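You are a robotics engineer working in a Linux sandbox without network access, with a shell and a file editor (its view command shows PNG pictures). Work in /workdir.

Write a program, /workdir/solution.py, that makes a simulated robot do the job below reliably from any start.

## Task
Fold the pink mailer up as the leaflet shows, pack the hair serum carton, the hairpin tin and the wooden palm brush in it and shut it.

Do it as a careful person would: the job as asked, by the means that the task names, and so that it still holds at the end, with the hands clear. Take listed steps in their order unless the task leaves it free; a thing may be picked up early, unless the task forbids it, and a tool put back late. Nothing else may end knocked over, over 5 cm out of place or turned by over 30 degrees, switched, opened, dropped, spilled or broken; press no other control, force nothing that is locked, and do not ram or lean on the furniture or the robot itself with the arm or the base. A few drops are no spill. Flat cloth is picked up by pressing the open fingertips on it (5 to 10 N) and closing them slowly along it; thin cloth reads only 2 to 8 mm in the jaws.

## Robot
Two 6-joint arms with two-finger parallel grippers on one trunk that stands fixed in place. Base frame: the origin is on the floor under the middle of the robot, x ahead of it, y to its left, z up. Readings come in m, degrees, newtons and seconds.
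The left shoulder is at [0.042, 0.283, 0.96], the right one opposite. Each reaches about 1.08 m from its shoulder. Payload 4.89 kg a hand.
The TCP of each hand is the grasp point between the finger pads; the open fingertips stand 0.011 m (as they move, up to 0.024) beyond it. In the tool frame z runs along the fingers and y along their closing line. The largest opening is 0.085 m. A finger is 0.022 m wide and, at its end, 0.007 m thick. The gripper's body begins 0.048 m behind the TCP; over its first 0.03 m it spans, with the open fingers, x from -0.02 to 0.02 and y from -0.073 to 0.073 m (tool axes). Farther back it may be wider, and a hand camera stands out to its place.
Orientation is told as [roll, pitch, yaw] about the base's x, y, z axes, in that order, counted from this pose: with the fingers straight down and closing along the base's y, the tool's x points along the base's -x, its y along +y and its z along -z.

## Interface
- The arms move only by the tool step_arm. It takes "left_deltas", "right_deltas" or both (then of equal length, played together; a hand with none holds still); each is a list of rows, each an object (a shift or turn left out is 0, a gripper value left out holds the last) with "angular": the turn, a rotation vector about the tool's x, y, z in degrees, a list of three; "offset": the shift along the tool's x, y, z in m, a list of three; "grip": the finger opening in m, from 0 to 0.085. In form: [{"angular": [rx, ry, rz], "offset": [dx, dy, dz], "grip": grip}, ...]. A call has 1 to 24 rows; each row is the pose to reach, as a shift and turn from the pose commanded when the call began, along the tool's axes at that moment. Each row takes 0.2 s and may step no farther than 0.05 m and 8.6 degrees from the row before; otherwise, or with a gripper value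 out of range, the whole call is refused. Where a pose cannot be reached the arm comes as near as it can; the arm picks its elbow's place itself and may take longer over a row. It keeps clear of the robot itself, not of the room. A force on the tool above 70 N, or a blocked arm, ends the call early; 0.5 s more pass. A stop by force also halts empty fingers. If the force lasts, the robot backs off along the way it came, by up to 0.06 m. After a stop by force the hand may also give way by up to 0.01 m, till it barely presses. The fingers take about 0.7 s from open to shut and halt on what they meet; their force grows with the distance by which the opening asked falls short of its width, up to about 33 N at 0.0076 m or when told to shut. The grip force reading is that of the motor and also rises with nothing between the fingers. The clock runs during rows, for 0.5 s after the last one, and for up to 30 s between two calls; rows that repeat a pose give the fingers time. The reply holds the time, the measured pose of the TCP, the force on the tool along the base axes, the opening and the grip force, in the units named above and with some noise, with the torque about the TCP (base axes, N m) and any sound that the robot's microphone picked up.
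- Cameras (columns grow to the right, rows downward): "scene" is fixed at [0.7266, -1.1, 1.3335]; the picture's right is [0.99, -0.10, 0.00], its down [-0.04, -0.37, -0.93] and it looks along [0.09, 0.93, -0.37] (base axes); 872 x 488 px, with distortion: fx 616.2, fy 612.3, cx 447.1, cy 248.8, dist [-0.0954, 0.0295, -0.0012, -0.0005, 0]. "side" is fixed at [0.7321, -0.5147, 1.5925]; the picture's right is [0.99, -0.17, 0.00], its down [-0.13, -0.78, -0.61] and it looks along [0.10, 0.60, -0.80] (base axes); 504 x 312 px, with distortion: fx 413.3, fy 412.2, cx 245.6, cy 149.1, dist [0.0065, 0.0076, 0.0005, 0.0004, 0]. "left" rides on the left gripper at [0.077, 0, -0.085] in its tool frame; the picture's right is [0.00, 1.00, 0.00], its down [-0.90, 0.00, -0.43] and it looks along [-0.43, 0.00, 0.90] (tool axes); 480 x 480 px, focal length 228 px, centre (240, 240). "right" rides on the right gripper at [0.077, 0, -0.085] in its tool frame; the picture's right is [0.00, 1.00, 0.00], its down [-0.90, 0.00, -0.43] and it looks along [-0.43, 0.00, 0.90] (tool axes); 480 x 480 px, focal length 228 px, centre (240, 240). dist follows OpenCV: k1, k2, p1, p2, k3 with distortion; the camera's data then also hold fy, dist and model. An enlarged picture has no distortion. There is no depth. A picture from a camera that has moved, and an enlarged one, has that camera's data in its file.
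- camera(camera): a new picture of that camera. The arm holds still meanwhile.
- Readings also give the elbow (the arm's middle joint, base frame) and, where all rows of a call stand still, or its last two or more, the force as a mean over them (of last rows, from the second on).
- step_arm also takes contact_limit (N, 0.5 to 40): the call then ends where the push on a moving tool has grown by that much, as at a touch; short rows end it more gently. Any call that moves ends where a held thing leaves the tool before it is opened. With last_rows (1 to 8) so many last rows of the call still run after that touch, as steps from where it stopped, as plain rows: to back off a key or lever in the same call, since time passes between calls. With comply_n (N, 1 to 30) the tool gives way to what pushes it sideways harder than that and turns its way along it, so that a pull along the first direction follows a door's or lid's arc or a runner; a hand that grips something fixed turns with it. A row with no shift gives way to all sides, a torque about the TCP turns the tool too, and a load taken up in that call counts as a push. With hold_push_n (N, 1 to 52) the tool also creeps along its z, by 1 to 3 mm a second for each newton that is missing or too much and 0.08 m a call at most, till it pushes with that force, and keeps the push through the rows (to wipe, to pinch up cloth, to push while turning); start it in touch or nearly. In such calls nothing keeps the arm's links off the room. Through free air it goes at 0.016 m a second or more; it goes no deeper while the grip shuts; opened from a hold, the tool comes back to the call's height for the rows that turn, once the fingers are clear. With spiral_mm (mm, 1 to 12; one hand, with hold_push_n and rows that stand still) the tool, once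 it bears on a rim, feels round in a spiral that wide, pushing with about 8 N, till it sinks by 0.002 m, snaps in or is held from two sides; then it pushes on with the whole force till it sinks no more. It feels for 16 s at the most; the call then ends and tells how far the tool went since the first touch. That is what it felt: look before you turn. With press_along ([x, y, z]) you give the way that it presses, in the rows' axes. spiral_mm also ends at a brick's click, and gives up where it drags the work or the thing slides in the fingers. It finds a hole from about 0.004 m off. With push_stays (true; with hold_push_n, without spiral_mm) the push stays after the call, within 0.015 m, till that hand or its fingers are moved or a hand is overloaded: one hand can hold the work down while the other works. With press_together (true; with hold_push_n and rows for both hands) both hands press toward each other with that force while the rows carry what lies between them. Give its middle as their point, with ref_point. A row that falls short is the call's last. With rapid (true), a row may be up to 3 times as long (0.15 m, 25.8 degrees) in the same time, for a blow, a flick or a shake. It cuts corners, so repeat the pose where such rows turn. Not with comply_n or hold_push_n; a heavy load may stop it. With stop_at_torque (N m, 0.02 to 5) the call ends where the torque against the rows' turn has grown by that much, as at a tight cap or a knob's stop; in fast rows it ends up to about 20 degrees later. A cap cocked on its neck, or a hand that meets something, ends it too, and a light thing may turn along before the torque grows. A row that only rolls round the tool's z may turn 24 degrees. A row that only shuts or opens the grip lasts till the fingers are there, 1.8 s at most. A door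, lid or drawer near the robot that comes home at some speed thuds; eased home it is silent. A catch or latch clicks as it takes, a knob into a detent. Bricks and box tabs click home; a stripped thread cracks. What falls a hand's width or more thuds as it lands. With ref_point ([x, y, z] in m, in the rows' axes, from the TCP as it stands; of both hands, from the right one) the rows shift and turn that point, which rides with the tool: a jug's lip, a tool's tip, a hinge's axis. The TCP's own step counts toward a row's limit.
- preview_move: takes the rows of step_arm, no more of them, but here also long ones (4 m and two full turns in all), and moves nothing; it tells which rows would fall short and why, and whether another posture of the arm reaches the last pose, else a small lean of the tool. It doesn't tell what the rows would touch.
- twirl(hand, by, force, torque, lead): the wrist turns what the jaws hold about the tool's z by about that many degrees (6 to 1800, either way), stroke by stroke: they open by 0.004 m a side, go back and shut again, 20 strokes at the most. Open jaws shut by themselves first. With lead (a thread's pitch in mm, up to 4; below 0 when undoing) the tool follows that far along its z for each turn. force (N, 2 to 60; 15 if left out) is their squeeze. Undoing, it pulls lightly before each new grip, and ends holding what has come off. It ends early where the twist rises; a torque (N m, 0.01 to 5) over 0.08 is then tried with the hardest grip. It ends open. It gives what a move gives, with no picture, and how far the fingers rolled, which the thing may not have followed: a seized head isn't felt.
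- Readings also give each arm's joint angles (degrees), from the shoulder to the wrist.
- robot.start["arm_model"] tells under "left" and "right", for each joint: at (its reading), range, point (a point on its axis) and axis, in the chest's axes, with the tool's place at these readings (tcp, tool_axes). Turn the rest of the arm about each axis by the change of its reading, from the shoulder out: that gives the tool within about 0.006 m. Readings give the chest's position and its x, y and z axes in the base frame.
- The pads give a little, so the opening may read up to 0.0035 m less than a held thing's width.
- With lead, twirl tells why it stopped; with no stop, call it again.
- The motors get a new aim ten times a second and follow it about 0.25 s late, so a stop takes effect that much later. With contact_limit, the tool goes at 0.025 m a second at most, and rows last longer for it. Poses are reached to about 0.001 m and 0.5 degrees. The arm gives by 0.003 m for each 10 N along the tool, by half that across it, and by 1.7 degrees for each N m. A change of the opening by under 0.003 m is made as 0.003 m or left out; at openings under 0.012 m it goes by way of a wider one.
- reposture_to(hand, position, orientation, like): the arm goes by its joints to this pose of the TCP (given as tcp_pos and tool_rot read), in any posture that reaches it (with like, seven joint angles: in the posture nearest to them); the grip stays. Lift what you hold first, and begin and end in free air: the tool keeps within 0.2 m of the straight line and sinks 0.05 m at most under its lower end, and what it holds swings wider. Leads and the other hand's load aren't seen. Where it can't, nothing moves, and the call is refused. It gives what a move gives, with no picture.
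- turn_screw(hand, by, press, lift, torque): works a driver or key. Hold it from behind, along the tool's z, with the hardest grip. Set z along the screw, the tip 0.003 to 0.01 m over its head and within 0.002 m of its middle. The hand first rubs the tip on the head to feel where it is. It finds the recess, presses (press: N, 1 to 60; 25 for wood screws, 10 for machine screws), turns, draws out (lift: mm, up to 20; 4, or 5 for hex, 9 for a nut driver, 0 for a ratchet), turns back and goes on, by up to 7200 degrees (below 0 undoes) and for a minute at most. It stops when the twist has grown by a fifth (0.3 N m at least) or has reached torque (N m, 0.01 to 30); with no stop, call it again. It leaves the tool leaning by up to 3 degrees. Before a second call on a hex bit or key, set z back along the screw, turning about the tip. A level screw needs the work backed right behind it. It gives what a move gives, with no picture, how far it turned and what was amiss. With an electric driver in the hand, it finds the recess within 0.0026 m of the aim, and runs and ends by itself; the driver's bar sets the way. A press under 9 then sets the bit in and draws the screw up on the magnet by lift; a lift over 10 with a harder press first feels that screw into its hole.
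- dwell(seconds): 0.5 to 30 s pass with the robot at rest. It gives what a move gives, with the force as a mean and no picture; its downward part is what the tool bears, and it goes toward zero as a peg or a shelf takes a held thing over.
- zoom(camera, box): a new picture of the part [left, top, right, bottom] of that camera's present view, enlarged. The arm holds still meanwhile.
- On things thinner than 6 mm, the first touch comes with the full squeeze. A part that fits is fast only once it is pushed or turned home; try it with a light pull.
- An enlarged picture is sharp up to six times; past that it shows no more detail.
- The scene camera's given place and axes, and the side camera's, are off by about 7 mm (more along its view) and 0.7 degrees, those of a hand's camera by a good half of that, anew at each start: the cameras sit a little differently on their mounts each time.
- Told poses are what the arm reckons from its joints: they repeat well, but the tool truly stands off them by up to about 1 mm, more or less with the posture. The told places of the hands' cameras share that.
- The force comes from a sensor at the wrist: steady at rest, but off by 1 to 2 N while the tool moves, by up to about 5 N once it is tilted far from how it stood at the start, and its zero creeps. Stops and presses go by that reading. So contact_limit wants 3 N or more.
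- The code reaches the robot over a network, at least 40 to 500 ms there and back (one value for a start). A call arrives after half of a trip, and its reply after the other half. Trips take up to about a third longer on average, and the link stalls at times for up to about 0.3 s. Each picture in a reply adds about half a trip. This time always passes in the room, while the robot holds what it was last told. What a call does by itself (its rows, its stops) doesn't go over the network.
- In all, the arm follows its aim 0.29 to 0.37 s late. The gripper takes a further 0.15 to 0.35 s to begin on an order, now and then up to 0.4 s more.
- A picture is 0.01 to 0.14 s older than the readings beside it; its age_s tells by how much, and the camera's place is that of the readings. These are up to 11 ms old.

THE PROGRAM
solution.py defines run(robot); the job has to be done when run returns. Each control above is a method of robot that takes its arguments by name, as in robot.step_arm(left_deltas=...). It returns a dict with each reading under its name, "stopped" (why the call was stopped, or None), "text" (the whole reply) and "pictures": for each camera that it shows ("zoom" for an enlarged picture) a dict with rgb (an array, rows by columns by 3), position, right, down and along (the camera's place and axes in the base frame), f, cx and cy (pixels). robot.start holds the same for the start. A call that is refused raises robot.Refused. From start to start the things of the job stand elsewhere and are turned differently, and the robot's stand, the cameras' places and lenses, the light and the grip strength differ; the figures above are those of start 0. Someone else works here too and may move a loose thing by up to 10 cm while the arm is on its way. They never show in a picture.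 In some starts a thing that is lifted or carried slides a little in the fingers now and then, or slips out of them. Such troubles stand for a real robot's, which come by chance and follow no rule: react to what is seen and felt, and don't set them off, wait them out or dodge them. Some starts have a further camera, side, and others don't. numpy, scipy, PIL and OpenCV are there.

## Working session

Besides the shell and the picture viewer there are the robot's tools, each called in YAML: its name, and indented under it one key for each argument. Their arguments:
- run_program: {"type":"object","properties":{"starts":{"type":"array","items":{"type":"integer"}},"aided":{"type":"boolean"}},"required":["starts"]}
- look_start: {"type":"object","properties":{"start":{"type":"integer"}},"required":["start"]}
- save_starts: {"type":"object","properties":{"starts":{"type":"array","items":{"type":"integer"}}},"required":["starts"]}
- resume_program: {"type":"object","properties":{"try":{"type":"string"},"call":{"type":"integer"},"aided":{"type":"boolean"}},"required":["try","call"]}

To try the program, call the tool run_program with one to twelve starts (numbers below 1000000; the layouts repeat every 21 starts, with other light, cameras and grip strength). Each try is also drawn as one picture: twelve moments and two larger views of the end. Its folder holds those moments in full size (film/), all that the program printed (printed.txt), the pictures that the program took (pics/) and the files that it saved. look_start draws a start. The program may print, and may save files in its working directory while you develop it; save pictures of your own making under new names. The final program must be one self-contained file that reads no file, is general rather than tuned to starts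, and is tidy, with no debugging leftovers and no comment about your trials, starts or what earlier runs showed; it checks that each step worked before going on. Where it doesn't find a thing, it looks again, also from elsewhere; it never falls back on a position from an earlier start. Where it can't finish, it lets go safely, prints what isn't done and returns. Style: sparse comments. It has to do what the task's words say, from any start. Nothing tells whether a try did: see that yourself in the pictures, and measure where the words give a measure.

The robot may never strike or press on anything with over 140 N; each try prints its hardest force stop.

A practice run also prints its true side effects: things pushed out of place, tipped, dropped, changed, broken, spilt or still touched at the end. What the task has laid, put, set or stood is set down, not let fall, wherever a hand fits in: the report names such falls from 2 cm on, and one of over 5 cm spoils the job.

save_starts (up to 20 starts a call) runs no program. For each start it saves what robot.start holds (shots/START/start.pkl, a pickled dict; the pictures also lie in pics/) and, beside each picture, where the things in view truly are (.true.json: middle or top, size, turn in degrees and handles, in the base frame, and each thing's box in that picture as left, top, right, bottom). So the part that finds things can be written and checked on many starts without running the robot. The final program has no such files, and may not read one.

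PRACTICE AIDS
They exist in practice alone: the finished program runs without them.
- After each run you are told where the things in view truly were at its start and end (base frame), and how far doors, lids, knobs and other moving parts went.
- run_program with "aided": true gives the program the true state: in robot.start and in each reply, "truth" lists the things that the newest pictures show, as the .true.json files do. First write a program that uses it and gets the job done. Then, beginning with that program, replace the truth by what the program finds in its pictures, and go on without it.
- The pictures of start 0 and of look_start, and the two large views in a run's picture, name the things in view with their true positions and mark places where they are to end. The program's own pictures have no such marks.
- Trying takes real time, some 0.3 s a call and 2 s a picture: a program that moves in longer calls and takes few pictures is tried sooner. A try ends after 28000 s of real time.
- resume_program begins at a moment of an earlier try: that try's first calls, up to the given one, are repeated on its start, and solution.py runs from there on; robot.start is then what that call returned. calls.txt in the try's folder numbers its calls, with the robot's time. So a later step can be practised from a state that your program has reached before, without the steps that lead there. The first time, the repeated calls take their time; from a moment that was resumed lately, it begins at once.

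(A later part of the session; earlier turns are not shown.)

run_program:
  starts: [200,201,202,203,204,205,206,207,208,209,210]

```text
start 200: the program ran to its end; ended at 841 s after 377 calls; force stops 0; side effects: none; picture: runs/063_start200/film.png
truly, at the start (base frame, m): pink mailer middle [0.779, 0.147, 0.741], turned -58.0 degrees; hair serum carton middle [0.809, -0.179, 0.757], turned -88.0 degrees; pink mailer inside top [0.782, 0.149, 0.743], turned -58.0 degrees; hairpin tin middle [0.724, -0.188, 0.756], turned -81.0 degrees; wooden palm brush middle [0.893, -0.169, 0.757], turned -78.0 degrees; pink mailer left front ear middle [0.644, 0.201, 0.741], turned to -0.0 degrees (shut 90.0, open 0.0); pink mailer front wall middle [0.706, 0.101, 0.741], turned to 0.0 degrees (shut 90.0, open 0.0); pink mailer left outer wall middle [0.708, 0.259, 0.741], turned to -0.0 degrees (shut 90.0, open 0.0); pink mailer left wall top middle [0.687, 0.291, 0.741], turned to -0.0 degrees (shut 90.0, open 0.0); pink mailer left inner wall middle [0.668, 0.323, 0.741], turned to -0.0 degrees (shut 90.0, open 0.0); goods board middle [0.809, -0.179, 0.744], turned -84.0 degrees; pink mailer left back ear middle [0.787, 0.291, 0.741], turned to 0.0 degrees (shut 90.0, open 0.0); pink mailer right front ear middle [0.77, 0.002, 0.741], turned to -0.0 degrees (shut 90.0, open 0.0); pink mailer back wall middle [0.851, 0.193, 0.741], turned to -0.0 degrees (shut 90.0, open 0.0); pink mailer right outer wall middle [0.849, 0.034, 0.741], turned to -0.0 degrees (shut 90.0, open 0.0); pink mailer left lid wing middle [0.862, 0.332, 0.741], turned to 0.0 degrees (shut 90.0, open 0.0)
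truly, at the end (base frame, m): pink mailer middle [0.728, 0.099, 0.741], turned -90.0 degrees; hair serum carton middle [0.729, 0.098, 0.752], turned -91.0 degrees; pink mailer inside top [0.732, 0.099, 0.743], turned -90.0 degrees; hairpin tin middle [0.726, 0.101, 0.769], turned -91.0 degrees; wooden palm brush middle [0.724, 0.103, 0.786], turned -90.0 degrees; pink mailer left wall top middle [0.729, 0.194, 0.81], turned to 91.2 degrees (shut 90.0, open 0.0); pink mailer left front ear middle [0.7, 0.194, 0.775], turned to 89.4 degrees (shut 90.0, open 0.0); pink mailer left outer wall middle [0.729, 0.197, 0.776], turned to 89.6 degrees (shut 90.0, open 0.0); pink mailer left inner wall middle [0.729, 0.19, 0.777], turned to 88.2 degrees (shut 90.0, open 0.0); pink mailer left lid wing middle [0.731, 0.184, 0.783], turned to 94.5 degrees (shut 90.0, open 0.0); pink mailer left back ear middle [0.757, 0.194, 0.774], turned to 89.5 degrees (shut 90.0, open 0.0); goods board middle [0.809, -0.179, 0.744], turned -84.0 degrees; pink mailer right wall top middle [0.728, 0.004, 0.811], turned to 89.4 degrees (shut 90.0, open 0.0); pink mailer right front ear middle [0.699, 0.004, 0.775], turned to 89.4 degrees (shut 90.0, open 0.0); pink mailer front wall middle [0.677, 0.099, 0.776], turned to 89.3 degrees (shut 90.0, open 0.0); pink mailer tuck flap middle [0.68, 0.099, 0.776], turned to 88.5 degrees (shut 90.0, open 0.0)
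truly, parts that move: pink mailer left front ear turns from 90 (shut) to 0 (open) degrees: -0 at the start, -54.5 to 158.1 on the way, 89.4 at the end; pink mailer front wall turns from 90 (shut) to 0 (open) degrees: 0 at the start, 0 to 153.9 on the way, 89.3 at the end; pink mailer left outer wall turns from 90 (shut) to 0 (open) degrees: -0 at the start, -0.1 to 90.5 on the way, 89.6 at the end; pink mailer left wall top turns from 90 (shut) to 0 (open) degrees: -0 at the start, -0.1 to 94.8 on the way, 91.2 at the end; pink mailer left inner wall turns from 90 (shut) to 0 (open) degrees: -0 at the start, -0 to 134.9 on the way, 88.2 at the end; pink mailer left back ear turns from 90 (shut) to 0 (open) degrees: 0 at the start, -54.9 to 151.1 on the way, 89.5 at the end; pink mailer right front ear turns from 90 (shut) to 0 (open) degrees: -0 at the start, -54.5 to 158.7 on the way, 89.4 at the end; pink mailer back wall turns from 90 (shut) to 0 (open) degrees: -0 at the start, -0 to 154.1 on the way, 91 at the end
The mailer is folded, packed and shut.

start 201: the program ran to its end; ended at 921 s after 381 calls; force stops 0; side effects: none; picture: runs/063_start201/film.png
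truly, at the start (base frame, m): pink mailer middle [0.768, 0.215, 0.741], turned -103.0 degrees; hair serum carton middle [0.837, -0.184, 0.757], turned -91.0 degrees; pink mailer inside top [0.772, 0.214, 0.743], turned -103.0 degrees; hairpin tin middle [0.752, -0.188, 0.756], turned -84.0 degrees; wooden palm brush middle [0.922, -0.18, 0.757], turned -81.0 degrees; pink mailer front wall middle [0.684, 0.233, 0.741], turned to 0.0 degrees (shut 90.0, open 0.0); pink mailer right front ear middle [0.659, 0.118, 0.741], turned to -0.0 degrees (shut 90.0, open 0.0); goods board middle [0.837, -0.184, 0.744], turned -87.0 degrees; pink mailer left front ear middle [0.711, 0.348, 0.741], turned to -0.0 degrees (shut 90.0, open 0.0); pink mailer right outer wall middle [0.739, 0.085, 0.741], turned to -0.0 degrees (shut 90.0, open 0.0); pink mailer right wall top middle [0.73, 0.048, 0.741], turned to -0.0 degrees (shut 90.0, open 0.0); pink mailer right inner wall middle [0.722, 0.012, 0.741], turned to -0.0 degrees (shut 90.0, open 0.0); pink mailer left outer wall middle [0.797, 0.345, 0.741], turned to -0.0 degrees (shut 90.0, open 0.0); pink mailer right back ear middle [0.824, 0.081, 0.741], turned to 0.0 degrees (shut 90.0, open 0.0); pink mailer back wall middle [0.852, 0.196, 0.741], turned to -0.0 degrees (shut 90.0, open 0.0); pink mailer left wall top middle [0.805, 0.382, 0.741], turned to -0.0 degrees (shut 90.0, open 0.0)
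truly, at the end (base frame, m): pink mailer middle [0.73, 0.097, 0.741], turned -89.0 degrees; hair serum carton middle [0.731, 0.096, 0.752], turned -90.0 degrees; pink mailer inside top [0.734, 0.097, 0.743], turned -89.0 degrees; hairpin tin middle [0.73, 0.099, 0.769], turned -89.0 degrees; wooden palm brush middle [0.726, 0.097, 0.786], turned -89.0 degrees; pink mailer left wall top middle [0.729, 0.192, 0.81], turned to 91.2 degrees (shut 90.0, open 0.0); pink mailer left front ear middle [0.7, 0.192, 0.775], turned to 89.4 degrees (shut 90.0, open 0.0); pink mailer left outer wall middle [0.729, 0.196, 0.776], turned to 89.6 degrees (shut 90.0, open 0.0); pink mailer left inner wall middle [0.729, 0.188, 0.777], turned to 88.2 degrees (shut 90.0, open 0.0); pink mailer left lid wing middle [0.731, 0.182, 0.783], turned to 94.4 degrees (shut 90.0, open 0.0); pink mailer left back ear middle [0.758, 0.192, 0.774], turned to 89.5 degrees (shut 90.0, open 0.0); pink mailer right wall top middle [0.731, 0.002, 0.811], turned to 89.2 degrees (shut 90.0, open 0.0); pink mailer right front ear middle [0.702, 0.002, 0.775], turned to 89.4 degrees (shut 90.0, open 0.0); pink mailer front wall middle [0.678, 0.096, 0.776], turned to 89.3 degrees (shut 90.0, open 0.0); pink mailer tuck flap middle [0.681, 0.096, 0.775], turned to 88.4 degrees (shut 90.0, open 0.0); pink mailer lid middle [0.731, 0.097, 0.809], turned to 91.2 degrees (shut 90.0, open 0.0)
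truly, parts that move: pink mailer front wall turns from 90 (shut) to 0 (open) degrees: 0 at the start, 0 to 154.2 on the way, 89.3 at the end; pink mailer right front ear turns from 90 (shut) to 0 (open) degrees: -0 at the start, -55.3 to 157.5 on the way, 89.4 at the end; pink mailer left front ear turns from 90 (shut) to 0 (open) degrees: -0 at the start, -55.3 to 158.8 on the way, 89.4 at the end; pink mailer right outer wall turns from 90 (shut) to 0 (open) degrees: -0 at the start, -0.6 to 90.5 on the way, 89.6 at the end; pink mailer right wall top turns from 90 (shut) to 0 (open) degrees: -0 at the start, -0.1 to 94.8 on the way, 89.2 at the end; pink mailer right inner wall turns from 90 (shut) to 0 (open) degrees: -0 at the start, -0 to 134.3 on the way, 90.2 at the end; pink mailer left outer wall turns from 90 (shut) to 0 (open) degrees: -0 at the start, -0 to 90.4 on the way, 89.6 at the end; pink mailer right back ear turns from 90 (shut) to 0 (open) degrees: 0 at the start, -54.4 to 151.3 on the way, 89.5 at the end
The mailer is folded, packed and shut.

start 202: the program ran to its end; ended at 839 s after 375 calls; force stops 0; side effects: none; picture: runs/063_start202/film.png
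truly, at the start (base frame, m): pink mailer middle [0.741, 0.171, 0.741], turned -98.0 degrees; hair serum carton middle [0.817, -0.178, 0.757], turned -101.0 degrees; pink mailer inside top [0.745, 0.17, 0.743], turned -98.0 degrees; hairpin tin middle [0.732, -0.167, 0.756], turned -94.0 degrees; wooden palm brush middle [0.901, -0.189, 0.757], turned -91.0 degrees; pink mailer left front ear middle [0.673, 0.299, 0.741], turned to -0.0 degrees (shut 90.0, open 0.0); pink mailer left outer wall middle [0.759, 0.303, 0.741], turned to -0.0 degrees (shut 90.0, open 0.0); pink mailer left wall top middle [0.764, 0.34, 0.741], turned to -0.0 degrees (shut 90.0, open 0.0); pink mailer left inner wall middle [0.769, 0.377, 0.741], turned to -0.0 degrees (shut 90.0, open 0.0); pink mailer front wall middle [0.656, 0.182, 0.741], turned to 0.0 degrees (shut 90.0, open 0.0); pink mailer left back ear middle [0.841, 0.276, 0.741], turned to 0.0 degrees (shut 90.0, open 0.0); pink mailer back wall middle [0.827, 0.159, 0.741], turned to -0.0 degrees (shut 90.0, open 0.0); pink mailer left lid wing middle [0.925, 0.259, 0.741], turned to 0.0 degrees (shut 90.0, open 0.0); pink mailer right front ear middle [0.642, 0.066, 0.741], turned to -0.0 degrees (shut 90.0, open 0.0); pink mailer lid middle [0.91, 0.148, 0.741], turned to -0.0 degrees (shut 90.0, open 0.0); pink mailer right outer wall middle [0.723, 0.039, 0.741], turned to -0.0 degrees (shut 90.0, open 0.0)
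truly, at the end (base frame, m): pink mailer middle [0.729, 0.101, 0.741], turned -90.0 degrees; hair serum carton middle [0.731, 0.096, 0.752], turned -91.0 degrees; pink mailer inside top [0.733, 0.101, 0.743], turned -90.0 degrees; hairpin tin middle [0.73, 0.1, 0.769], turned -91.0 degrees; wooden palm brush middle [0.727, 0.1, 0.786], turned -92.0 degrees; pink mailer left wall top middle [0.73, 0.196, 0.81], turned to 94.8 degrees (shut 90.0, open 0.0); pink mailer left front ear middle [0.701, 0.196, 0.775], turned to 89.5 degrees (shut 90.0, open 0.0); pink mailer left outer wall middle [0.73, 0.199, 0.776], turned to 89.7 degrees (shut 90.0, open 0.0); pink mailer left inner wall middle [0.73, 0.193, 0.776], turned to 85.4 degrees (shut 90.0, open 0.0); pink mailer left lid wing middle [0.731, 0.186, 0.784], turned to 94.6 degrees (shut 90.0, open 0.0); pink mailer left back ear middle [0.758, 0.196, 0.774], turned to 89.5 degrees (shut 90.0, open 0.0); pink mailer right wall top middle [0.729, 0.006, 0.81], turned to 91.0 degrees (shut 90.0, open 0.0); goods board middle [0.817, -0.178, 0.744], turned -97.0 degrees; pink mailer front wall middle [0.678, 0.101, 0.776], turned to 89.3 degrees (shut 90.0, open 0.0); pink mailer tuck flap middle [0.681, 0.101, 0.778], turned to 89.6 degrees (shut 90.0, open 0.0); pink mailer right front ear middle [0.7, 0.006, 0.775], turned to 89.4 degrees (shut 90.0, open 0.0)
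truly, parts that move: pink mailer left front ear turns from 90 (shut) to 0 (open) degrees: -0 at the start, -48 to 161 on the way, 89.5 at the end; pink mailer left outer wall turns from 90 (shut) to 0 (open) degrees: -0 at the start, -0.2 to 90.4 on the way, 89.7 at the end; pink mailer left wall top turns from 90 (shut) to 0 (open) degrees: -0 at the start, -0.5 to 94.9 on the way, 94.8 at the end; pink mailer left inner wall turns from 90 (shut) to 0 (open) degrees: -0 at the start, -0 to 134.9 on the way, 85.4 at the end; pink mailer front wall turns from 90 (shut) to 0 (open) degrees: 0 at the start, 0 to 152.1 on the way, 89.3 at the end; pink mailer left back ear turns from 90 (shut) to 0 (open) degrees: 0 at the start, -47 to 150.7 on the way, 89.5 at the end; pink mailer back wall turns from 90 (shut) to 0 (open) degrees: -0 at the start, -0 to 151.8 on the way, 91 at the end; pink mailer left lid wing turns from 90 (shut) to 0 (open) degrees: 0 at the start, 0 to 159.9 on the way, 94.6 at the end
The mailer is folded, packed and shut.

start 203: the program ran to its end; ended at 849 s after 408 calls; force stops 0; side effects: none; picture: runs/063_start203/film.png
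truly, at the start (base frame, m): pink mailer middle [0.735, 0.202, 0.741], turned -98.0 degrees; hair serum carton middle [0.8, -0.171, 0.757], turned -99.0 degrees; pink mailer inside top [0.739, 0.201, 0.743], turned -98.0 degrees; hairpin tin middle [0.715, -0.164, 0.756], turned -92.0 degrees; wooden palm brush middle [0.885, -0.178, 0.757], turned -89.0 degrees; pink mailer left front ear middle [0.666, 0.33, 0.741], turned to -0.0 degrees (shut 90.0, open 0.0); pink mailer front wall middle [0.65, 0.213, 0.741], turned to -0.0 degrees (shut 90.0, open 0.0); pink mailer left outer wall middle [0.752, 0.334, 0.741], turned to -0.0 degrees (shut 90.0, open 0.0); pink mailer left wall top middle [0.757, 0.371, 0.741], turned to -0.0 degrees (shut 90.0, open 0.0); pink mailer left inner wall middle [0.762, 0.408, 0.741], turned to -0.0 degrees (shut 90.0, open 0.0); pink mailer left back ear middle [0.834, 0.307, 0.741], turned to 0.0 degrees (shut 90.0, open 0.0); goods board middle [0.8, -0.171, 0.744], turned -95.0 degrees; pink mailer back wall middle [0.82, 0.19, 0.741], turned to -0.0 degrees (shut 90.0, open 0.0); pink mailer right front ear middle [0.635, 0.096, 0.741], turned to -0.0 degrees (shut 90.0, open 0.0); pink mailer right outer wall middle [0.717, 0.07, 0.741], turned to -0.0 degrees (shut 90.0, open 0.0); pink mailer left lid wing middle [0.918, 0.291, 0.741], turned to 0.0 degrees (shut 90.0, open 0.0)
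truly, at the end (base frame, m): pink mailer middle [0.728, 0.1, 0.741], turned -91.0 degrees; hair serum carton middle [0.73, 0.099, 0.752], turned -90.0 degrees; pink mailer inside top [0.732, 0.1, 0.743], turned -91.0 degrees; hairpin tin middle [0.726, 0.1, 0.769], turned -91.0 degrees; wooden palm brush middle [0.723, 0.103, 0.786], turned -92.0 degrees; pink mailer left wall top middle [0.729, 0.195, 0.81], turned to 91.0 degrees (shut 90.0, open 0.0); pink mailer left front ear middle [0.7, 0.195, 0.775], turned to 89.4 degrees (shut 90.0, open 0.0); pink mailer left outer wall middle [0.729, 0.198, 0.776], turned to 89.6 degrees (shut 90.0, open 0.0); pink mailer left inner wall middle [0.729, 0.191, 0.777], turned to 88.4 degrees (shut 90.0, open 0.0); pink mailer left lid wing middle [0.731, 0.185, 0.784], turned to 94.5 degrees (shut 90.0, open 0.0); pink mailer left back ear middle [0.757, 0.195, 0.774], turned to 89.5 degrees (shut 90.0, open 0.0); goods board middle [0.8, -0.171, 0.744], turned -95.0 degrees; pink mailer right wall top middle [0.727, 0.005, 0.811], turned to 89.6 degrees (shut 90.0, open 0.0); pink mailer front wall middle [0.676, 0.101, 0.776], turned to 89.3 degrees (shut 90.0, open 0.0); pink mailer right front ear middle [0.698, 0.005, 0.775], turned to 89.4 degrees (shut 90.0, open 0.0); pink mailer tuck flap middle [0.679, 0.101, 0.777], turned to 89.2 degrees (shut 90.0, open 0.0)
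truly, parts that move: pink mailer left front ear turns from 90 (shut) to 0 (open) degrees: -0 at the start, -49.4 to 160.8 on the way, 89.4 at the end; pink mailer front wall turns from 90 (shut) to 0 (open) degrees: -0 at the start, -0 to 152.5 on the way, 89.3 at the end; pink mailer left outer wall turns from 90 (shut) to 0 (open) degrees: -0 at the start, -0.1 to 90.4 on the way, 89.6 at the end; pink mailer left wall top turns from 90 (shut) to 0 (open) degrees: -0 at the start, -0.6 to 94.8 on the way, 91 at the end; pink mailer left inner wall turns from 90 (shut) to 0 (open) degrees: -0 at the start, -0 to 133.7 on the way, 88.4 at the end; pink mailer left back ear turns from 90 (shut) to 0 (open) degrees: 0 at the start, -49.4 to 149.3 on the way, 89.5 at the end; pink mailer back wall turns from 90 (shut) to 0 (open) degrees: -0 at the start, -0 to 152.5 on the way, 91 at the end; pink mailer right front ear turns from 90 (shut) to 0 (open) degrees: -0 at the start, -49.4 to 156.8 on the way, 89.4 at the end
The mailer is folded, packed and shut.

start 204: the program ran to its end; ended at 903 s after 396 calls; force stops 0; side effects: none; picture: runs/063_start204/film.png
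truly, at the start (base frame, m): pink mailer middle [0.793, 0.183, 0.741], turned -72.0 degrees; hair serum carton middle [0.801, -0.173, 0.757], turned -108.0 degrees; pink mailer inside top [0.797, 0.184, 0.743], turned -72.0 degrees; hairpin tin middle [0.718, -0.153, 0.756], turned -101.0 degrees; wooden palm brush middle [0.883, -0.193, 0.757], turned -98.0 degrees; pink mailer left front ear middle [0.677, 0.269, 0.741], turned to -0.0 degrees (shut 90.0, open 0.0); pink mailer front wall middle [0.711, 0.157, 0.741], turned to 0.0 degrees (shut 90.0, open 0.0); pink mailer left outer wall middle [0.752, 0.31, 0.741], turned to -0.0 degrees (shut 90.0, open 0.0); pink mailer left wall top middle [0.741, 0.346, 0.741], turned to -0.0 degrees (shut 90.0, open 0.0); pink mailer left inner wall middle [0.73, 0.381, 0.741], turned to -0.0 degrees (shut 90.0, open 0.0); pink mailer left back ear middle [0.838, 0.321, 0.741], turned to 0.0 degrees (shut 90.0, open 0.0); goods board middle [0.801, -0.173, 0.744], turned -104.0 degrees; pink mailer right front ear middle [0.748, 0.045, 0.741], turned to -0.0 degrees (shut 90.0, open 0.0); pink mailer back wall middle [0.875, 0.209, 0.741], turned to -0.0 degrees (shut 90.0, open 0.0); pink mailer right outer wall middle [0.833, 0.056, 0.741], turned to -0.0 degrees (shut 90.0, open 0.0); pink mailer left lid wing middle [0.921, 0.342, 0.741], turned to 0.0 degrees (shut 90.0, open 0.0)
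truly, at the end (base frame, m): pink mailer middle [0.73, 0.099, 0.741], turned -91.0 degrees; hair serum carton middle [0.732, 0.098, 0.752], turned -91.0 degrees; pink mailer inside top [0.734, 0.099, 0.743], turned -91.0 degrees; hairpin tin middle [0.729, 0.1, 0.769], turned -91.0 degrees; wooden palm brush middle [0.732, 0.1, 0.786], turned -91.0 degrees; pink mailer left wall top middle [0.732, 0.194, 0.81], turned to 91.1 degrees (shut 90.0, open 0.0); pink mailer left front ear middle [0.702, 0.194, 0.775], turned to 89.5 degrees (shut 90.0, open 0.0); pink mailer left outer wall middle [0.732, 0.197, 0.776], turned to 89.6 degrees (shut 90.0, open 0.0); pink mailer left inner wall middle [0.732, 0.19, 0.777], turned to 88.3 degrees (shut 90.0, open 0.0); pink mailer left lid wing middle [0.733, 0.184, 0.784], turned to 94.4 degrees (shut 90.0, open 0.0); pink mailer left back ear middle [0.76, 0.193, 0.774], turned to 89.5 degrees (shut 90.0, open 0.0); goods board middle [0.801, -0.173, 0.744], turned -104.0 degrees; pink mailer right wall top middle [0.729, 0.004, 0.81], turned to 90.6 degrees (shut 90.0, open 0.0); pink mailer right front ear middle [0.7, 0.004, 0.775], turned to 89.4 degrees (shut 90.0, open 0.0); pink mailer front wall middle [0.678, 0.099, 0.776], turned to 89.3 degrees (shut 90.0, open 0.0); pink mailer tuck flap middle [0.681, 0.099, 0.776], turned to 89.0 degrees (shut 90.0, open 0.0)
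truly, parts that move: pink mailer left front ear turns from 90 (shut) to 0 (open) degrees: -0 at the start, -52.8 to 160.3 on the way, 89.5 at the end; pink mailer front wall turns from 90 (shut) to 0 (open) degrees: 0 at the start, 0 to 153.4 on the way, 89.3 at the end; pink mailer left outer wall turns from 90 (shut) to 0 (open) degrees: -0 at the start, -0.1 to 90.4 on the way, 89.6 at the end; pink mailer left wall top turns from 90 (shut) to 0 (open) degrees: -0 at the start, -0 to 94.8 on the way, 91.1 at the end; pink mailer left inner wall turns from 90 (shut) to 0 (open) degrees: -0 at the start, -0 to 133.1 on the way, 88.3 at the end; pink mailer left back ear turns from 90 (shut) to 0 (open) degrees: 0 at the start, -52.4 to 148.5 on the way, 89.5 at the end; pink mailer right front ear turns from 90 (shut) to 0 (open) degrees: -0 at the start, -52.8 to 157.2 on the way, 89.4 at the end; pink mailer back wall turns from 90 (shut) to 0 (open) degrees: -0 at the start, -0 to 153.3 on the way, 91 at the end
Setback: the brush has been moved
The mailer is folded, packed and shut.

start 205: the program ran to its end; ended at 935 s after 392 calls; force stops 0; side effects: none; picture: runs/063_start205/film.png
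truly, at the start (base frame, m): pink mailer middle [0.759, 0.21, 0.741], turned -126.0 degrees; hair serum carton middle [0.819, -0.153, 0.757], turned -75.0 degrees; pink mailer inside top [0.763, 0.208, 0.743], turned -126.0 degrees; hairpin tin middle [0.739, -0.181, 0.756], turned -68.0 degrees; wooden palm brush middle [0.899, -0.125, 0.757], turned -65.0 degrees; pink mailer right front ear middle [0.622, 0.165, 0.741], turned to -0.0 degrees (shut 90.0, open 0.0); pink mailer front wall middle [0.69, 0.261, 0.741], turned to 0.0 degrees (shut 90.0, open 0.0); pink mailer right outer wall middle [0.681, 0.103, 0.741], turned to -0.0 degrees (shut 90.0, open 0.0); goods board middle [0.819, -0.153, 0.744], turned -71.0 degrees; pink mailer right wall top middle [0.659, 0.072, 0.741], turned to -0.0 degrees (shut 90.0, open 0.0); pink mailer right inner wall middle [0.637, 0.042, 0.741], turned to -0.0 degrees (shut 90.0, open 0.0); pink mailer left front ear middle [0.76, 0.355, 0.741], turned to -0.0 degrees (shut 90.0, open 0.0); pink mailer right back ear middle [0.759, 0.065, 0.741], turned to 0.0 degrees (shut 90.0, open 0.0); pink mailer back wall middle [0.829, 0.16, 0.741], turned to -0.0 degrees (shut 90.0, open 0.0); pink mailer left outer wall middle [0.837, 0.318, 0.741], turned to -0.0 degrees (shut 90.0, open 0.0); pink mailer left wall top middle [0.859, 0.349, 0.741], turned to -0.0 degrees (shut 90.0, open 0.0)
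truly, at the end (base frame, m): pink mailer middle [0.731, 0.102, 0.741], turned -91.0 degrees; hair serum carton middle [0.731, 0.1, 0.752], turned -91.0 degrees; pink mailer inside top [0.735, 0.102, 0.743], turned -91.0 degrees; hairpin tin middle [0.729, 0.102, 0.769], turned -90.0 degrees; wooden palm brush middle [0.726, 0.103, 0.786], turned -89.0 degrees; pink mailer left wall top middle [0.732, 0.197, 0.81], turned to 94.8 degrees (shut 90.0, open 0.0); pink mailer left front ear middle [0.703, 0.197, 0.775], turned to 89.5 degrees (shut 90.0, open 0.0); pink mailer left outer wall middle [0.732, 0.2, 0.776], turned to 89.6 degrees (shut 90.0, open 0.0); pink mailer left inner wall middle [0.732, 0.193, 0.776], turned to 85.3 degrees (shut 90.0, open 0.0); pink mailer left lid wing middle [0.733, 0.186, 0.784], turned to 96.3 degrees (shut 90.0, open 0.0); pink mailer left back ear middle [0.76, 0.196, 0.774], turned to 89.5 degrees (shut 90.0, open 0.0); pink mailer right wall top middle [0.73, 0.006, 0.81], turned to 90.8 degrees (shut 90.0, open 0.0); pink mailer front wall middle [0.679, 0.102, 0.776], turned to 89.3 degrees (shut 90.0, open 0.0); pink mailer tuck flap middle [0.682, 0.102, 0.777], turned to 89.3 degrees (shut 90.0, open 0.0); pink mailer right front ear middle [0.701, 0.007, 0.775], turned to 89.4 degrees (shut 90.0, open 0.0); goods board middle [0.819, -0.153, 0.744], turned -71.0 degrees
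truly, parts that move: pink mailer right front ear turns from 90 (shut) to 0 (open) degrees: -0 at the start, -53.7 to 159.6 on the way, 89.4 at the end; pink mailer front wall turns from 90 (shut) to 0 (open) degrees: 0 at the start, 0 to 153.7 on the way, 89.3 at the end; pink mailer right outer wall turns from 90 (shut) to 0 (open) degrees: -0 at the start, -0.6 to 90.5 on the way, 89.6 at the end; pink mailer right wall top turns from 90 (shut) to 0 (open) degrees: -0 at the start, -0 to 94.8 on the way, 90.8 at the end; pink mailer right inner wall turns from 90 (shut) to 0 (open) degrees: -0 at the start, -0.1 to 129 on the way, 88.6 at the end; pink mailer left front ear turns from 90 (shut) to 0 (open) degrees: -0 at the start, -53.7 to 158.3 on the way, 89.5 at the end; pink mailer right back ear turns from 90 (shut) to 0 (open) degrees: 0 at the start, -45.9 to 148.8 on the way, 89.5 at the end; pink mailer back wall turns from 90 (shut) to 0 (open) degrees: -0 at the start, -0 to 151.5 on the way, 91 at the end
The mailer is folded, packed and shut.

start 206: the program ran to its end; ended at 880 s after 381 calls; force stops 0; side effects: none; picture: runs/063_start206/film.png
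truly, at the start (base frame, m): pink mailer middle [0.739, 0.134, 0.741], turned -67.0 degrees; hair serum carton middle [0.781, -0.174, 0.757], turned -86.0 degrees; pink mailer inside top [0.743, 0.136, 0.743], turned -67.0 degrees; hairpin tin middle [0.697, -0.186, 0.756], turned -79.0 degrees; wooden palm brush middle [0.865, -0.162, 0.757], turned -76.0 degrees; pink mailer left front ear middle [0.616, 0.21, 0.741], turned to -0.0 degrees (shut 90.0, open 0.0); pink mailer front wall middle [0.66, 0.101, 0.741], turned to -0.0 degrees (shut 90.0, open 0.0); pink mailer left outer wall middle [0.688, 0.257, 0.741], turned to -0.0 degrees (shut 90.0, open 0.0); pink mailer left wall top middle [0.673, 0.291, 0.741], turned to -0.0 degrees (shut 90.0, open 0.0); pink mailer left inner wall middle [0.659, 0.325, 0.741], turned to -0.0 degrees (shut 90.0, open 0.0); goods board middle [0.781, -0.174, 0.744], turned -82.0 degrees; pink mailer right front ear middle [0.707, -0.007, 0.741], turned to -0.0 degrees (shut 90.0, open 0.0); pink mailer left back ear middle [0.772, 0.275, 0.741], turned to 0.0 degrees (shut 90.0, open 0.0); pink mailer right inner wall middle [0.82, -0.058, 0.741], turned to -0.0 degrees (shut 90.0, open 0.0); pink mailer back wall middle [0.819, 0.167, 0.741], turned to -0.0 degrees (shut 90.0, open 0.0); pink mailer right wall top middle [0.806, -0.024, 0.741], turned to -0.0 degrees (shut 90.0, open 0.0)
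truly, at the end (base frame, m): pink mailer middle [0.727, 0.1, 0.741], turned -91.0 degrees; hair serum carton middle [0.728, 0.1, 0.752], turned -90.0 degrees; pink mailer inside top [0.731, 0.1, 0.743], turned -91.0 degrees; hairpin tin middle [0.726, 0.101, 0.769], turned -92.0 degrees; wooden palm brush middle [0.724, 0.102, 0.786], turned -91.0 degrees; pink mailer left wall top middle [0.729, 0.195, 0.81], turned to 90.9 degrees (shut 90.0, open 0.0); pink mailer left front ear middle [0.7, 0.196, 0.775], turned to 89.5 degrees (shut 90.0, open 0.0); pink mailer left outer wall middle [0.729, 0.199, 0.776], turned to 89.6 degrees (shut 90.0, open 0.0); pink mailer left lid wing middle [0.73, 0.185, 0.784], turned to 94.0 degrees (shut 90.0, open 0.0); pink mailer left inner wall middle [0.729, 0.191, 0.777], turned to 88.5 degrees (shut 90.0, open 0.0); goods board middle [0.781, -0.174, 0.744], turned -82.0 degrees; pink mailer left back ear middle [0.757, 0.195, 0.774], turned to 89.5 degrees (shut 90.0, open 0.0); pink mailer right wall top middle [0.725, 0.005, 0.81], turned to 90.4 degrees (shut 90.0, open 0.0); pink mailer right front ear middle [0.696, 0.005, 0.775], turned to 89.4 degrees (shut 90.0, open 0.0); pink mailer front wall middle [0.675, 0.101, 0.776], turned to 89.3 degrees (shut 90.0, open 0.0); pink mailer tuck flap middle [0.678, 0.101, 0.778], turned to 89.6 degrees (shut 90.0, open 0.0)
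truly, parts that move: pink mailer left front ear turns from 90 (shut) to 0 (open) degrees: -0 at the start, -51.3 to 160.2 on the way, 89.5 at the end; pink mailer front wall turns from 90 (shut) to 0 (open) degrees: -0 at the start, -0 to 153 on the way, 89.3 at the end; pink mailer left outer wall turns from 90 (shut) to 0 (open) degrees: -0 at the start, -0.1 to 90.4 on the way, 89.6 at the end; pink mailer left wall top turns from 90 (shut) to 0 (open) degrees: -0 at the start, -0 to 94.8 on the way, 90.9 at the end; pink mailer left inner wall turns from 90 (shut) to 0 (open) degrees: -0 at the start, -0 to 134.2 on the way, 88.5 at the end; pink mailer right front ear turns from 90 (shut) to 0 (open) degrees: -0 at the start, -51.3 to 159.1 on the way, 89.4 at the end; pink mailer left back ear turns from 90 (shut) to 0 (open) degrees: 0 at the start, -47.7 to 147.7 on the way, 89.5 at the end; pink mailer right inner wall turns from 90 (shut) to 0 (open) degrees: -0 at the start, -0 to 132.1 on the way, 89 at the end
The mailer is folded, packed and shut.

start 207: the program ran to its end; ended at 818 s after 379 calls; force stops 0; side effects: none; picture: runs/063_start207/film.png
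truly, at the start (base frame, m): pink mailer middle [0.739, 0.191, 0.741], turned -100.0 degrees; hair serum carton middle [0.812, -0.169, 0.757], turned -94.0 degrees; pink mailer inside top [0.743, 0.19, 0.743], turned -100.0 degrees; hairpin tin middle [0.727, -0.169, 0.756], turned -87.0 degrees; wooden palm brush middle [0.897, -0.168, 0.757], turned -84.0 degrees; pink mailer front wall middle [0.654, 0.205, 0.741], turned to -0.0 degrees (shut 90.0, open 0.0); pink mailer right front ear middle [0.635, 0.089, 0.741], turned to -0.0 degrees (shut 90.0, open 0.0); pink mailer left front ear middle [0.676, 0.321, 0.741], turned to -0.0 degrees (shut 90.0, open 0.0); pink mailer right outer wall middle [0.716, 0.06, 0.741], turned to -0.0 degrees (shut 90.0, open 0.0); pink mailer right inner wall middle [0.703, -0.014, 0.741], turned to -0.0 degrees (shut 90.0, open 0.0); pink mailer right wall top middle [0.71, 0.022, 0.741], turned to -0.0 degrees (shut 90.0, open 0.0); goods board middle [0.812, -0.169, 0.744], turned -90.0 degrees; pink mailer left outer wall middle [0.761, 0.322, 0.741], turned to -0.0 degrees (shut 90.0, open 0.0); pink mailer back wall middle [0.824, 0.176, 0.741], turned to -0.0 degrees (shut 90.0, open 0.0); pink mailer right back ear middle [0.802, 0.06, 0.741], turned to 0.0 degrees (shut 90.0, open 0.0); pink mailer left wall top middle [0.768, 0.359, 0.741], turned to -0.0 degrees (shut 90.0, open 0.0)
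truly, at the end (base frame, m): pink mailer middle [0.729, 0.102, 0.741], turned -91.0 degrees; hair serum carton middle [0.731, 0.099, 0.752], turned -91.0 degrees; pink mailer inside top [0.733, 0.102, 0.743], turned -91.0 degrees; hairpin tin middle [0.728, 0.102, 0.769], turned -91.0 degrees; wooden palm brush middle [0.724, 0.102, 0.786], turned -94.0 degrees; pink mailer left wall top middle [0.73, 0.197, 0.81], turned to 94.8 degrees (shut 90.0, open 0.0); pink mailer left front ear middle [0.701, 0.197, 0.775], turned to 89.5 degrees (shut 90.0, open 0.0); pink mailer left outer wall middle [0.73, 0.2, 0.776], turned to 89.7 degrees (shut 90.0, open 0.0); pink mailer left inner wall middle [0.73, 0.194, 0.776], turned to 85.4 degrees (shut 90.0, open 0.0); pink mailer left lid wing middle [0.732, 0.187, 0.784], turned to 94.3 degrees (shut 90.0, open 0.0); pink mailer left back ear middle [0.758, 0.197, 0.774], turned to 89.5 degrees (shut 90.0, open 0.0); pink mailer right wall top middle [0.728, 0.007, 0.81], turned to 90.6 degrees (shut 90.0, open 0.0); goods board middle [0.812, -0.169, 0.744], turned -90.0 degrees; pink mailer front wall middle [0.677, 0.103, 0.776], turned to 89.3 degrees (shut 90.0, open 0.0); pink mailer tuck flap middle [0.68, 0.103, 0.777], turned to 89.4 degrees (shut 90.0, open 0.0); pink mailer right front ear middle [0.699, 0.007, 0.775], turned to 89.4 degrees (shut 90.0, open 0.0)
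truly, parts that move: pink mailer front wall turns from 90 (shut) to 0 (open) degrees: -0 at the start, -0 to 150.6 on the way, 89.3 at the end; pink mailer right front ear turns from 90 (shut) to 0 (open) degrees: -0 at the start, -42.3 to 156.6 on the way, 89.4 at the end; pink mailer left front ear turns from 90 (shut) to 0 (open) degrees: -0 at the start, -42.3 to 160 on the way, 89.5 at the end; pink mailer right outer wall turns from 90 (shut) to 0 (open) degrees: -0 at the start, -0.6 to 90.5 on the way, 89.6 at the end; pink mailer right inner wall turns from 90 (shut) to 0 (open) degrees: -0 at the start, -0 to 135.5 on the way, 88.9 at the end; pink mailer right wall top turns from 90 (shut) to 0 (open) degrees: -0 at the start, -0 to 94.6 on the way, 90.6 at the end; pink mailer left outer wall turns from 90 (shut) to 0 (open) degrees: -0 at the start, -0.1 to 90.4 on the way, 89.7 at the end; pink mailer back wall turns from 90 (shut) to 0 (open) degrees: -0 at the start, -0 to 154 on the way, 91 at the end
The mailer is folded, packed and shut.

start 208: the program ran to its end; ended at 874 s after 405 calls; force stops 0; side effects: none; picture: runs/063_start208/film.png
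truly, at the start (base frame, m): pink mailer middle [0.757, 0.189, 0.741], turned -93.0 degrees; hair serum carton middle [0.81, -0.157, 0.757], turned -100.0 degrees; pink mailer inside top [0.761, 0.189, 0.743], turned -93.0 degrees; hairpin tin middle [0.726, -0.148, 0.756], turned -93.0 degrees; wooden palm brush middle [0.895, -0.165, 0.757], turned -90.0 degrees; pink mailer front wall middle [0.671, 0.193, 0.741], turned to 0.0 degrees (shut 90.0, open 0.0); pink mailer left front ear middle [0.678, 0.311, 0.741], turned to -0.0 degrees (shut 90.0, open 0.0); pink mailer right front ear middle [0.666, 0.076, 0.741], turned to -0.0 degrees (shut 90.0, open 0.0); pink mailer left outer wall middle [0.764, 0.322, 0.741], turned to -0.0 degrees (shut 90.0, open 0.0); pink mailer left wall top middle [0.766, 0.359, 0.741], turned to -0.0 degrees (shut 90.0, open 0.0); pink mailer left inner wall middle [0.768, 0.396, 0.741], turned to -0.0 degrees (shut 90.0, open 0.0); pink mailer right outer wall middle [0.75, 0.056, 0.741], turned to -0.0 degrees (shut 90.0, open 0.0); goods board middle [0.81, -0.157, 0.744], turned -96.0 degrees; pink mailer back wall middle [0.843, 0.184, 0.741], turned to -0.0 degrees (shut 90.0, open 0.0); pink mailer left back ear middle [0.847, 0.302, 0.741], turned to 0.0 degrees (shut 90.0, open 0.0); pink mailer right wall top middle [0.748, 0.018, 0.741], turned to -0.0 degrees (shut 90.0, open 0.0)
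truly, at the end (base frame, m): pink mailer middle [0.731, 0.1, 0.741], turned -91.0 degrees; hair serum carton middle [0.731, 0.098, 0.752], turned -91.0 degrees; pink mailer inside top [0.735, 0.1, 0.743], turned -91.0 degrees; hairpin tin middle [0.73, 0.1, 0.769], turned -91.0 degrees; wooden palm brush middle [0.727, 0.1, 0.786], turned -90.0 degrees; pink mailer left wall top middle [0.732, 0.195, 0.81], turned to 91.7 degrees (shut 90.0, open 0.0); pink mailer left front ear middle [0.703, 0.195, 0.775], turned to 89.4 degrees (shut 90.0, open 0.0); pink mailer left outer wall middle [0.732, 0.198, 0.776], turned to 89.6 degrees (shut 90.0, open 0.0); pink mailer left lid wing middle [0.733, 0.185, 0.784], turned to 95.0 degrees (shut 90.0, open 0.0); pink mailer left inner wall middle [0.732, 0.191, 0.777], turned to 87.7 degrees (shut 90.0, open 0.0); pink mailer left back ear middle [0.76, 0.195, 0.774], turned to 89.5 degrees (shut 90.0, open 0.0); pink mailer right wall top middle [0.729, 0.005, 0.811], turned to 89.5 degrees (shut 90.0, open 0.0); pink mailer right front ear middle [0.7, 0.005, 0.775], turned to 89.4 degrees (shut 90.0, open 0.0); goods board middle [0.81, -0.157, 0.744], turned -96.0 degrees; pink mailer front wall middle [0.679, 0.101, 0.776], turned to 89.4 degrees (shut 90.0, open 0.0); pink mailer tuck flap middle [0.682, 0.101, 0.778], turned to 89.7 degrees (shut 90.0, open 0.0)
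truly, parts that move: pink mailer front wall turns from 90 (shut) to 0 (open) degrees: 0 at the start, 0 to 151.6 on the way, 89.4 at the end; pink mailer left front ear turns from 90 (shut) to 0 (open) degrees: -0 at the start, -46.3 to 160.2 on the way, 89.4 at the end; pink mailer right front ear turns from 90 (shut) to 0 (open) degrees: -0 at the start, -46.3 to 163.6 on the way, 89.4 at the end; pink mailer left outer wall turns from 90 (shut) to 0 (open) degrees: -0 at the start, -0.1 to 90.4 on the way, 89.6 at the end; pink mailer left wall top turns from 90 (shut) to 0 (open) degrees: -0 at the start, -0.1 to 92.7 on the way, 91.7 at the end; pink mailer left inner wall turns from 90 (shut) to 0 (open) degrees: -0 at the start, -0 to 133.8 on the way, 87.7 at the end; pink mailer right outer wall turns from 90 (shut) to 0 (open) degrees: -0 at the start, -0.6 to 90.4 on the way, 89.6 at the end; pink mailer back wall turns from 90 (shut) to 0 (open) degrees: -0 at the start, -0 to 153.7 on the way, 90.9 at the end
Setback: the pictures of the blank do not agree
The mailer is folded, packed and shut.

start 209: the program ran to its end; ended at 857 s after 397 calls; force stops 0; side effects: none; picture: runs/063_start209/film.png
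truly, at the start (base frame, m): pink mailer middle [0.759, 0.14, 0.741], turned -98.0 degrees; hair serum carton middle [0.827, -0.168, 0.757], turned -80.0 degrees; pink mailer inside top [0.763, 0.14, 0.743], turned -98.0 degrees; hairpin tin middle [0.744, -0.188, 0.756], turned -73.0 degrees; wooden palm brush middle [0.91, -0.148, 0.757], turned -70.0 degrees; pink mailer left front ear middle [0.691, 0.269, 0.741], turned to -0.0 degrees (shut 90.0, open 0.0); pink mailer left wall top middle [0.782, 0.31, 0.741], turned to -0.0 degrees (shut 90.0, open 0.0); pink mailer left outer wall middle [0.777, 0.272, 0.741], turned to -0.0 degrees (shut 90.0, open 0.0); pink mailer left inner wall middle [0.787, 0.346, 0.741], turned to -0.0 degrees (shut 90.0, open 0.0); pink mailer front wall middle [0.674, 0.152, 0.741], turned to 0.0 degrees (shut 90.0, open 0.0); goods board middle [0.827, -0.168, 0.744], turned -76.0 degrees; pink mailer left back ear middle [0.859, 0.245, 0.741], turned to 0.0 degrees (shut 90.0, open 0.0); pink mailer right inner wall middle [0.73, -0.065, 0.741], turned to -0.0 degrees (shut 90.0, open 0.0); pink mailer back wall middle [0.844, 0.129, 0.741], turned to -0.0 degrees (shut 90.0, open 0.0); pink mailer right wall top middle [0.735, -0.029, 0.741], turned to -0.0 degrees (shut 90.0, open 0.0); pink mailer left lid wing middle [0.943, 0.228, 0.741], turned to 0.0 degrees (shut 90.0, open 0.0)
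truly, at the end (base frame, m): pink mailer middle [0.729, 0.098, 0.741], turned -91.0 degrees; hair serum carton middle [0.731, 0.098, 0.752], turned -91.0 degrees; pink mailer inside top [0.733, 0.098, 0.743], turned -91.0 degrees; hairpin tin middle [0.729, 0.099, 0.769], turned -91.0 degrees; wooden palm brush middle [0.727, 0.099, 0.786], turned -91.0 degrees; pink mailer left wall top middle [0.731, 0.193, 0.81], turned to 91.6 degrees (shut 90.0, open 0.0); pink mailer left front ear middle [0.702, 0.194, 0.775], turned to 89.4 degrees (shut 90.0, open 0.0); pink mailer left outer wall middle [0.731, 0.197, 0.776], turned to 89.6 degrees (shut 90.0, open 0.0); pink mailer left inner wall middle [0.731, 0.19, 0.777], turned to 87.8 degrees (shut 90.0, open 0.0); pink mailer left lid wing middle [0.733, 0.184, 0.783], turned to 93.2 degrees (shut 90.0, open 0.0); pink mailer left back ear middle [0.759, 0.193, 0.774], turned to 89.5 degrees (shut 90.0, open 0.0); pink mailer right wall top middle [0.728, 0.003, 0.811], turned to 89.7 degrees (shut 90.0, open 0.0); pink mailer right front ear middle [0.699, 0.003, 0.775], turned to 89.4 degrees (shut 90.0, open 0.0); pink mailer front wall middle [0.678, 0.099, 0.776], turned to 89.3 degrees (shut 90.0, open 0.0); pink mailer tuck flap middle [0.681, 0.099, 0.775], turned to 88.1 degrees (shut 90.0, open 0.0); pink mailer lid middle [0.73, 0.098, 0.808], turned to 91.5 degrees (shut 90.0, open 0.0)
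truly, parts that move: pink mailer left front ear turns from 90 (shut) to 0 (open) degrees: -0 at the start, -49 to 159.3 on the way, 89.4 at the end; pink mailer left wall top turns from 90 (shut) to 0 (open) degrees: -0 at the start, -0 to 94.8 on the way, 91.6 at the end; pink mailer left outer wall turns from 90 (shut) to 0 (open) degrees: -0 at the start, -0.1 to 90.4 on the way, 89.6 at the end; pink mailer left inner wall turns from 90 (shut) to 0 (open) degrees: -0 at the start, -0 to 133.9 on the way, 87.8 at the end; pink mailer front wall turns from 90 (shut) to 0 (open) degrees: 0 at the start, 0 to 152.4 on the way, 89.3 at the end; pink mailer left back ear turns from 90 (shut) to 0 (open) degrees: 0 at the start, -52.7 to 149.9 on the way, 89.5 at the end; pink mailer right inner wall turns from 90 (shut) to 0 (open) degrees: -0 at the start, -0 to 133.1 on the way, 89.7 at the end; pink mailer back wall turns from 90 (shut) to 0 (open) degrees: -0 at the start, -0 to 153.5 on the way, 91 at the end
The mailer is folded, packed and shut.

start 210: the program ran to its end; ended at 900 s after 408 calls; force stops 0; side effects: none; picture: runs/063_start210/film.png
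truly, at the start (base frame, m): pink mailer middle [0.761, 0.191, 0.741], turned -102.0 degrees; hair serum carton middle [0.81, -0.163, 0.757], turned -104.0 degrees; pink mailer inside top [0.765, 0.19, 0.743], turned -102.0 degrees; hairpin tin middle [0.726, -0.148, 0.756], turned -97.0 degrees; wooden palm brush middle [0.894, -0.178, 0.757], turned -94.0 degrees; pink mailer left front ear middle [0.703, 0.324, 0.741], turned to -0.0 degrees (shut 90.0, open 0.0); pink mailer front wall middle [0.677, 0.209, 0.741], turned to 0.0 degrees (shut 90.0, open 0.0); goods board middle [0.81, -0.163, 0.744], turned -100.0 degrees; pink mailer left outer wall middle [0.788, 0.321, 0.741], turned to -0.0 degrees (shut 90.0, open 0.0); pink mailer left wall top middle [0.796, 0.358, 0.741], turned to -0.0 degrees (shut 90.0, open 0.0); pink mailer left inner wall middle [0.804, 0.395, 0.741], turned to -0.0 degrees (shut 90.0, open 0.0); hair towel middle [0.989, -0.393, 0.758], its own corners [[0.944, -0.27, 0.744], [1.063, -0.308, 0.743], [1.13, -0.418, 0.743], [0.932, -0.479, 0.743]], 34% lying open; pink mailer left back ear middle [0.868, 0.289, 0.741], turned to 0.0 degrees (shut 90.0, open 0.0); pink mailer right front ear middle [0.654, 0.093, 0.741], turned to -0.0 degrees (shut 90.0, open 0.0); pink mailer back wall middle [0.846, 0.174, 0.741], turned to -0.0 degrees (shut 90.0, open 0.0); pink mailer right inner wall middle [0.719, -0.012, 0.741], turned to -0.0 degrees (shut 90.0, open 0.0)
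truly, at the end (base frame, m): pink mailer middle [0.728, 0.1, 0.741], turned -91.0 degrees; hair serum carton middle [0.731, 0.097, 0.752], turned -91.0 degrees; pink mailer inside top [0.732, 0.099, 0.743], turned -91.0 degrees; hairpin tin middle [0.729, 0.1, 0.769], turned -91.0 degrees; wooden palm brush middle [0.727, 0.098, 0.786], turned -92.0 degrees; pink mailer left wall top middle [0.73, 0.195, 0.81], turned to 91.5 degrees (shut 90.0, open 0.0); pink mailer left front ear middle [0.701, 0.195, 0.775], turned to 89.4 degrees (shut 90.0, open 0.0); pink mailer left outer wall middle [0.73, 0.198, 0.776], turned to 89.6 degrees (shut 90.0, open 0.0); pink mailer left inner wall middle [0.73, 0.191, 0.777], turned to 87.9 degrees (shut 90.0, open 0.0); pink mailer left lid wing middle [0.731, 0.184, 0.784], turned to 94.8 degrees (shut 90.0, open 0.0); pink mailer left back ear middle [0.758, 0.194, 0.774], turned to 89.5 degrees (shut 90.0, open 0.0); pink mailer right wall top middle [0.726, 0.004, 0.81], turned to 91.1 degrees (shut 90.0, open 0.0); goods board middle [0.81, -0.163, 0.744], turned -100.0 degrees; pink mailer right front ear middle [0.697, 0.005, 0.775], turned to 89.4 degrees (shut 90.0, open 0.0); pink mailer front wall middle [0.676, 0.1, 0.776], turned to 89.3 degrees (shut 90.0, open 0.0); pink mailer tuck flap middle [0.679, 0.1, 0.776], turned to 88.9 degrees (shut 90.0, open 0.0)
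truly, parts that move: pink mailer left front ear turns from 90 (shut) to 0 (open) degrees: -0 at the start, -45.8 to 161.1 on the way, 89.4 at the end; pink mailer front wall turns from 90 (shut) to 0 (open) degrees: 0 at the start, 0 to 151.5 on the way, 89.3 at the end; pink mailer left outer wall turns from 90 (shut) to 0 (open) degrees: -0 at the start, -0.1 to 90.4 on the way, 89.6 at the end; pink mailer left wall top turns from 90 (shut) to 0 (open) degrees: -0 at the start, -0 to 94.8 on the way, 91.5 at the end; pink mailer left inner wall turns from 90 (shut) to 0 (open) degrees: -0 at the start, -0 to 133.3 on the way, 87.9 at the end; pink mailer left back ear turns from 90 (shut) to 0 (open) degrees: 0 at the start, -51.8 to 149.1 on the way, 89.5 at the end; pink mailer right front ear turns from 90 (shut) to 0 (open) degrees: -0 at the start, -45.8 to 156.6 on the way, 89.4 at the end; pink mailer back wall turns from 90 (shut) to 0 (open) degrees: -0 at the start, -0 to 153.2 on the way, 91 at the end
Setback: the right arm stopped: stopped in row 5 (right hand): the held thing left the tool; the commanded pose is now the measured one
The mailer is folded, packed and shut.
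```

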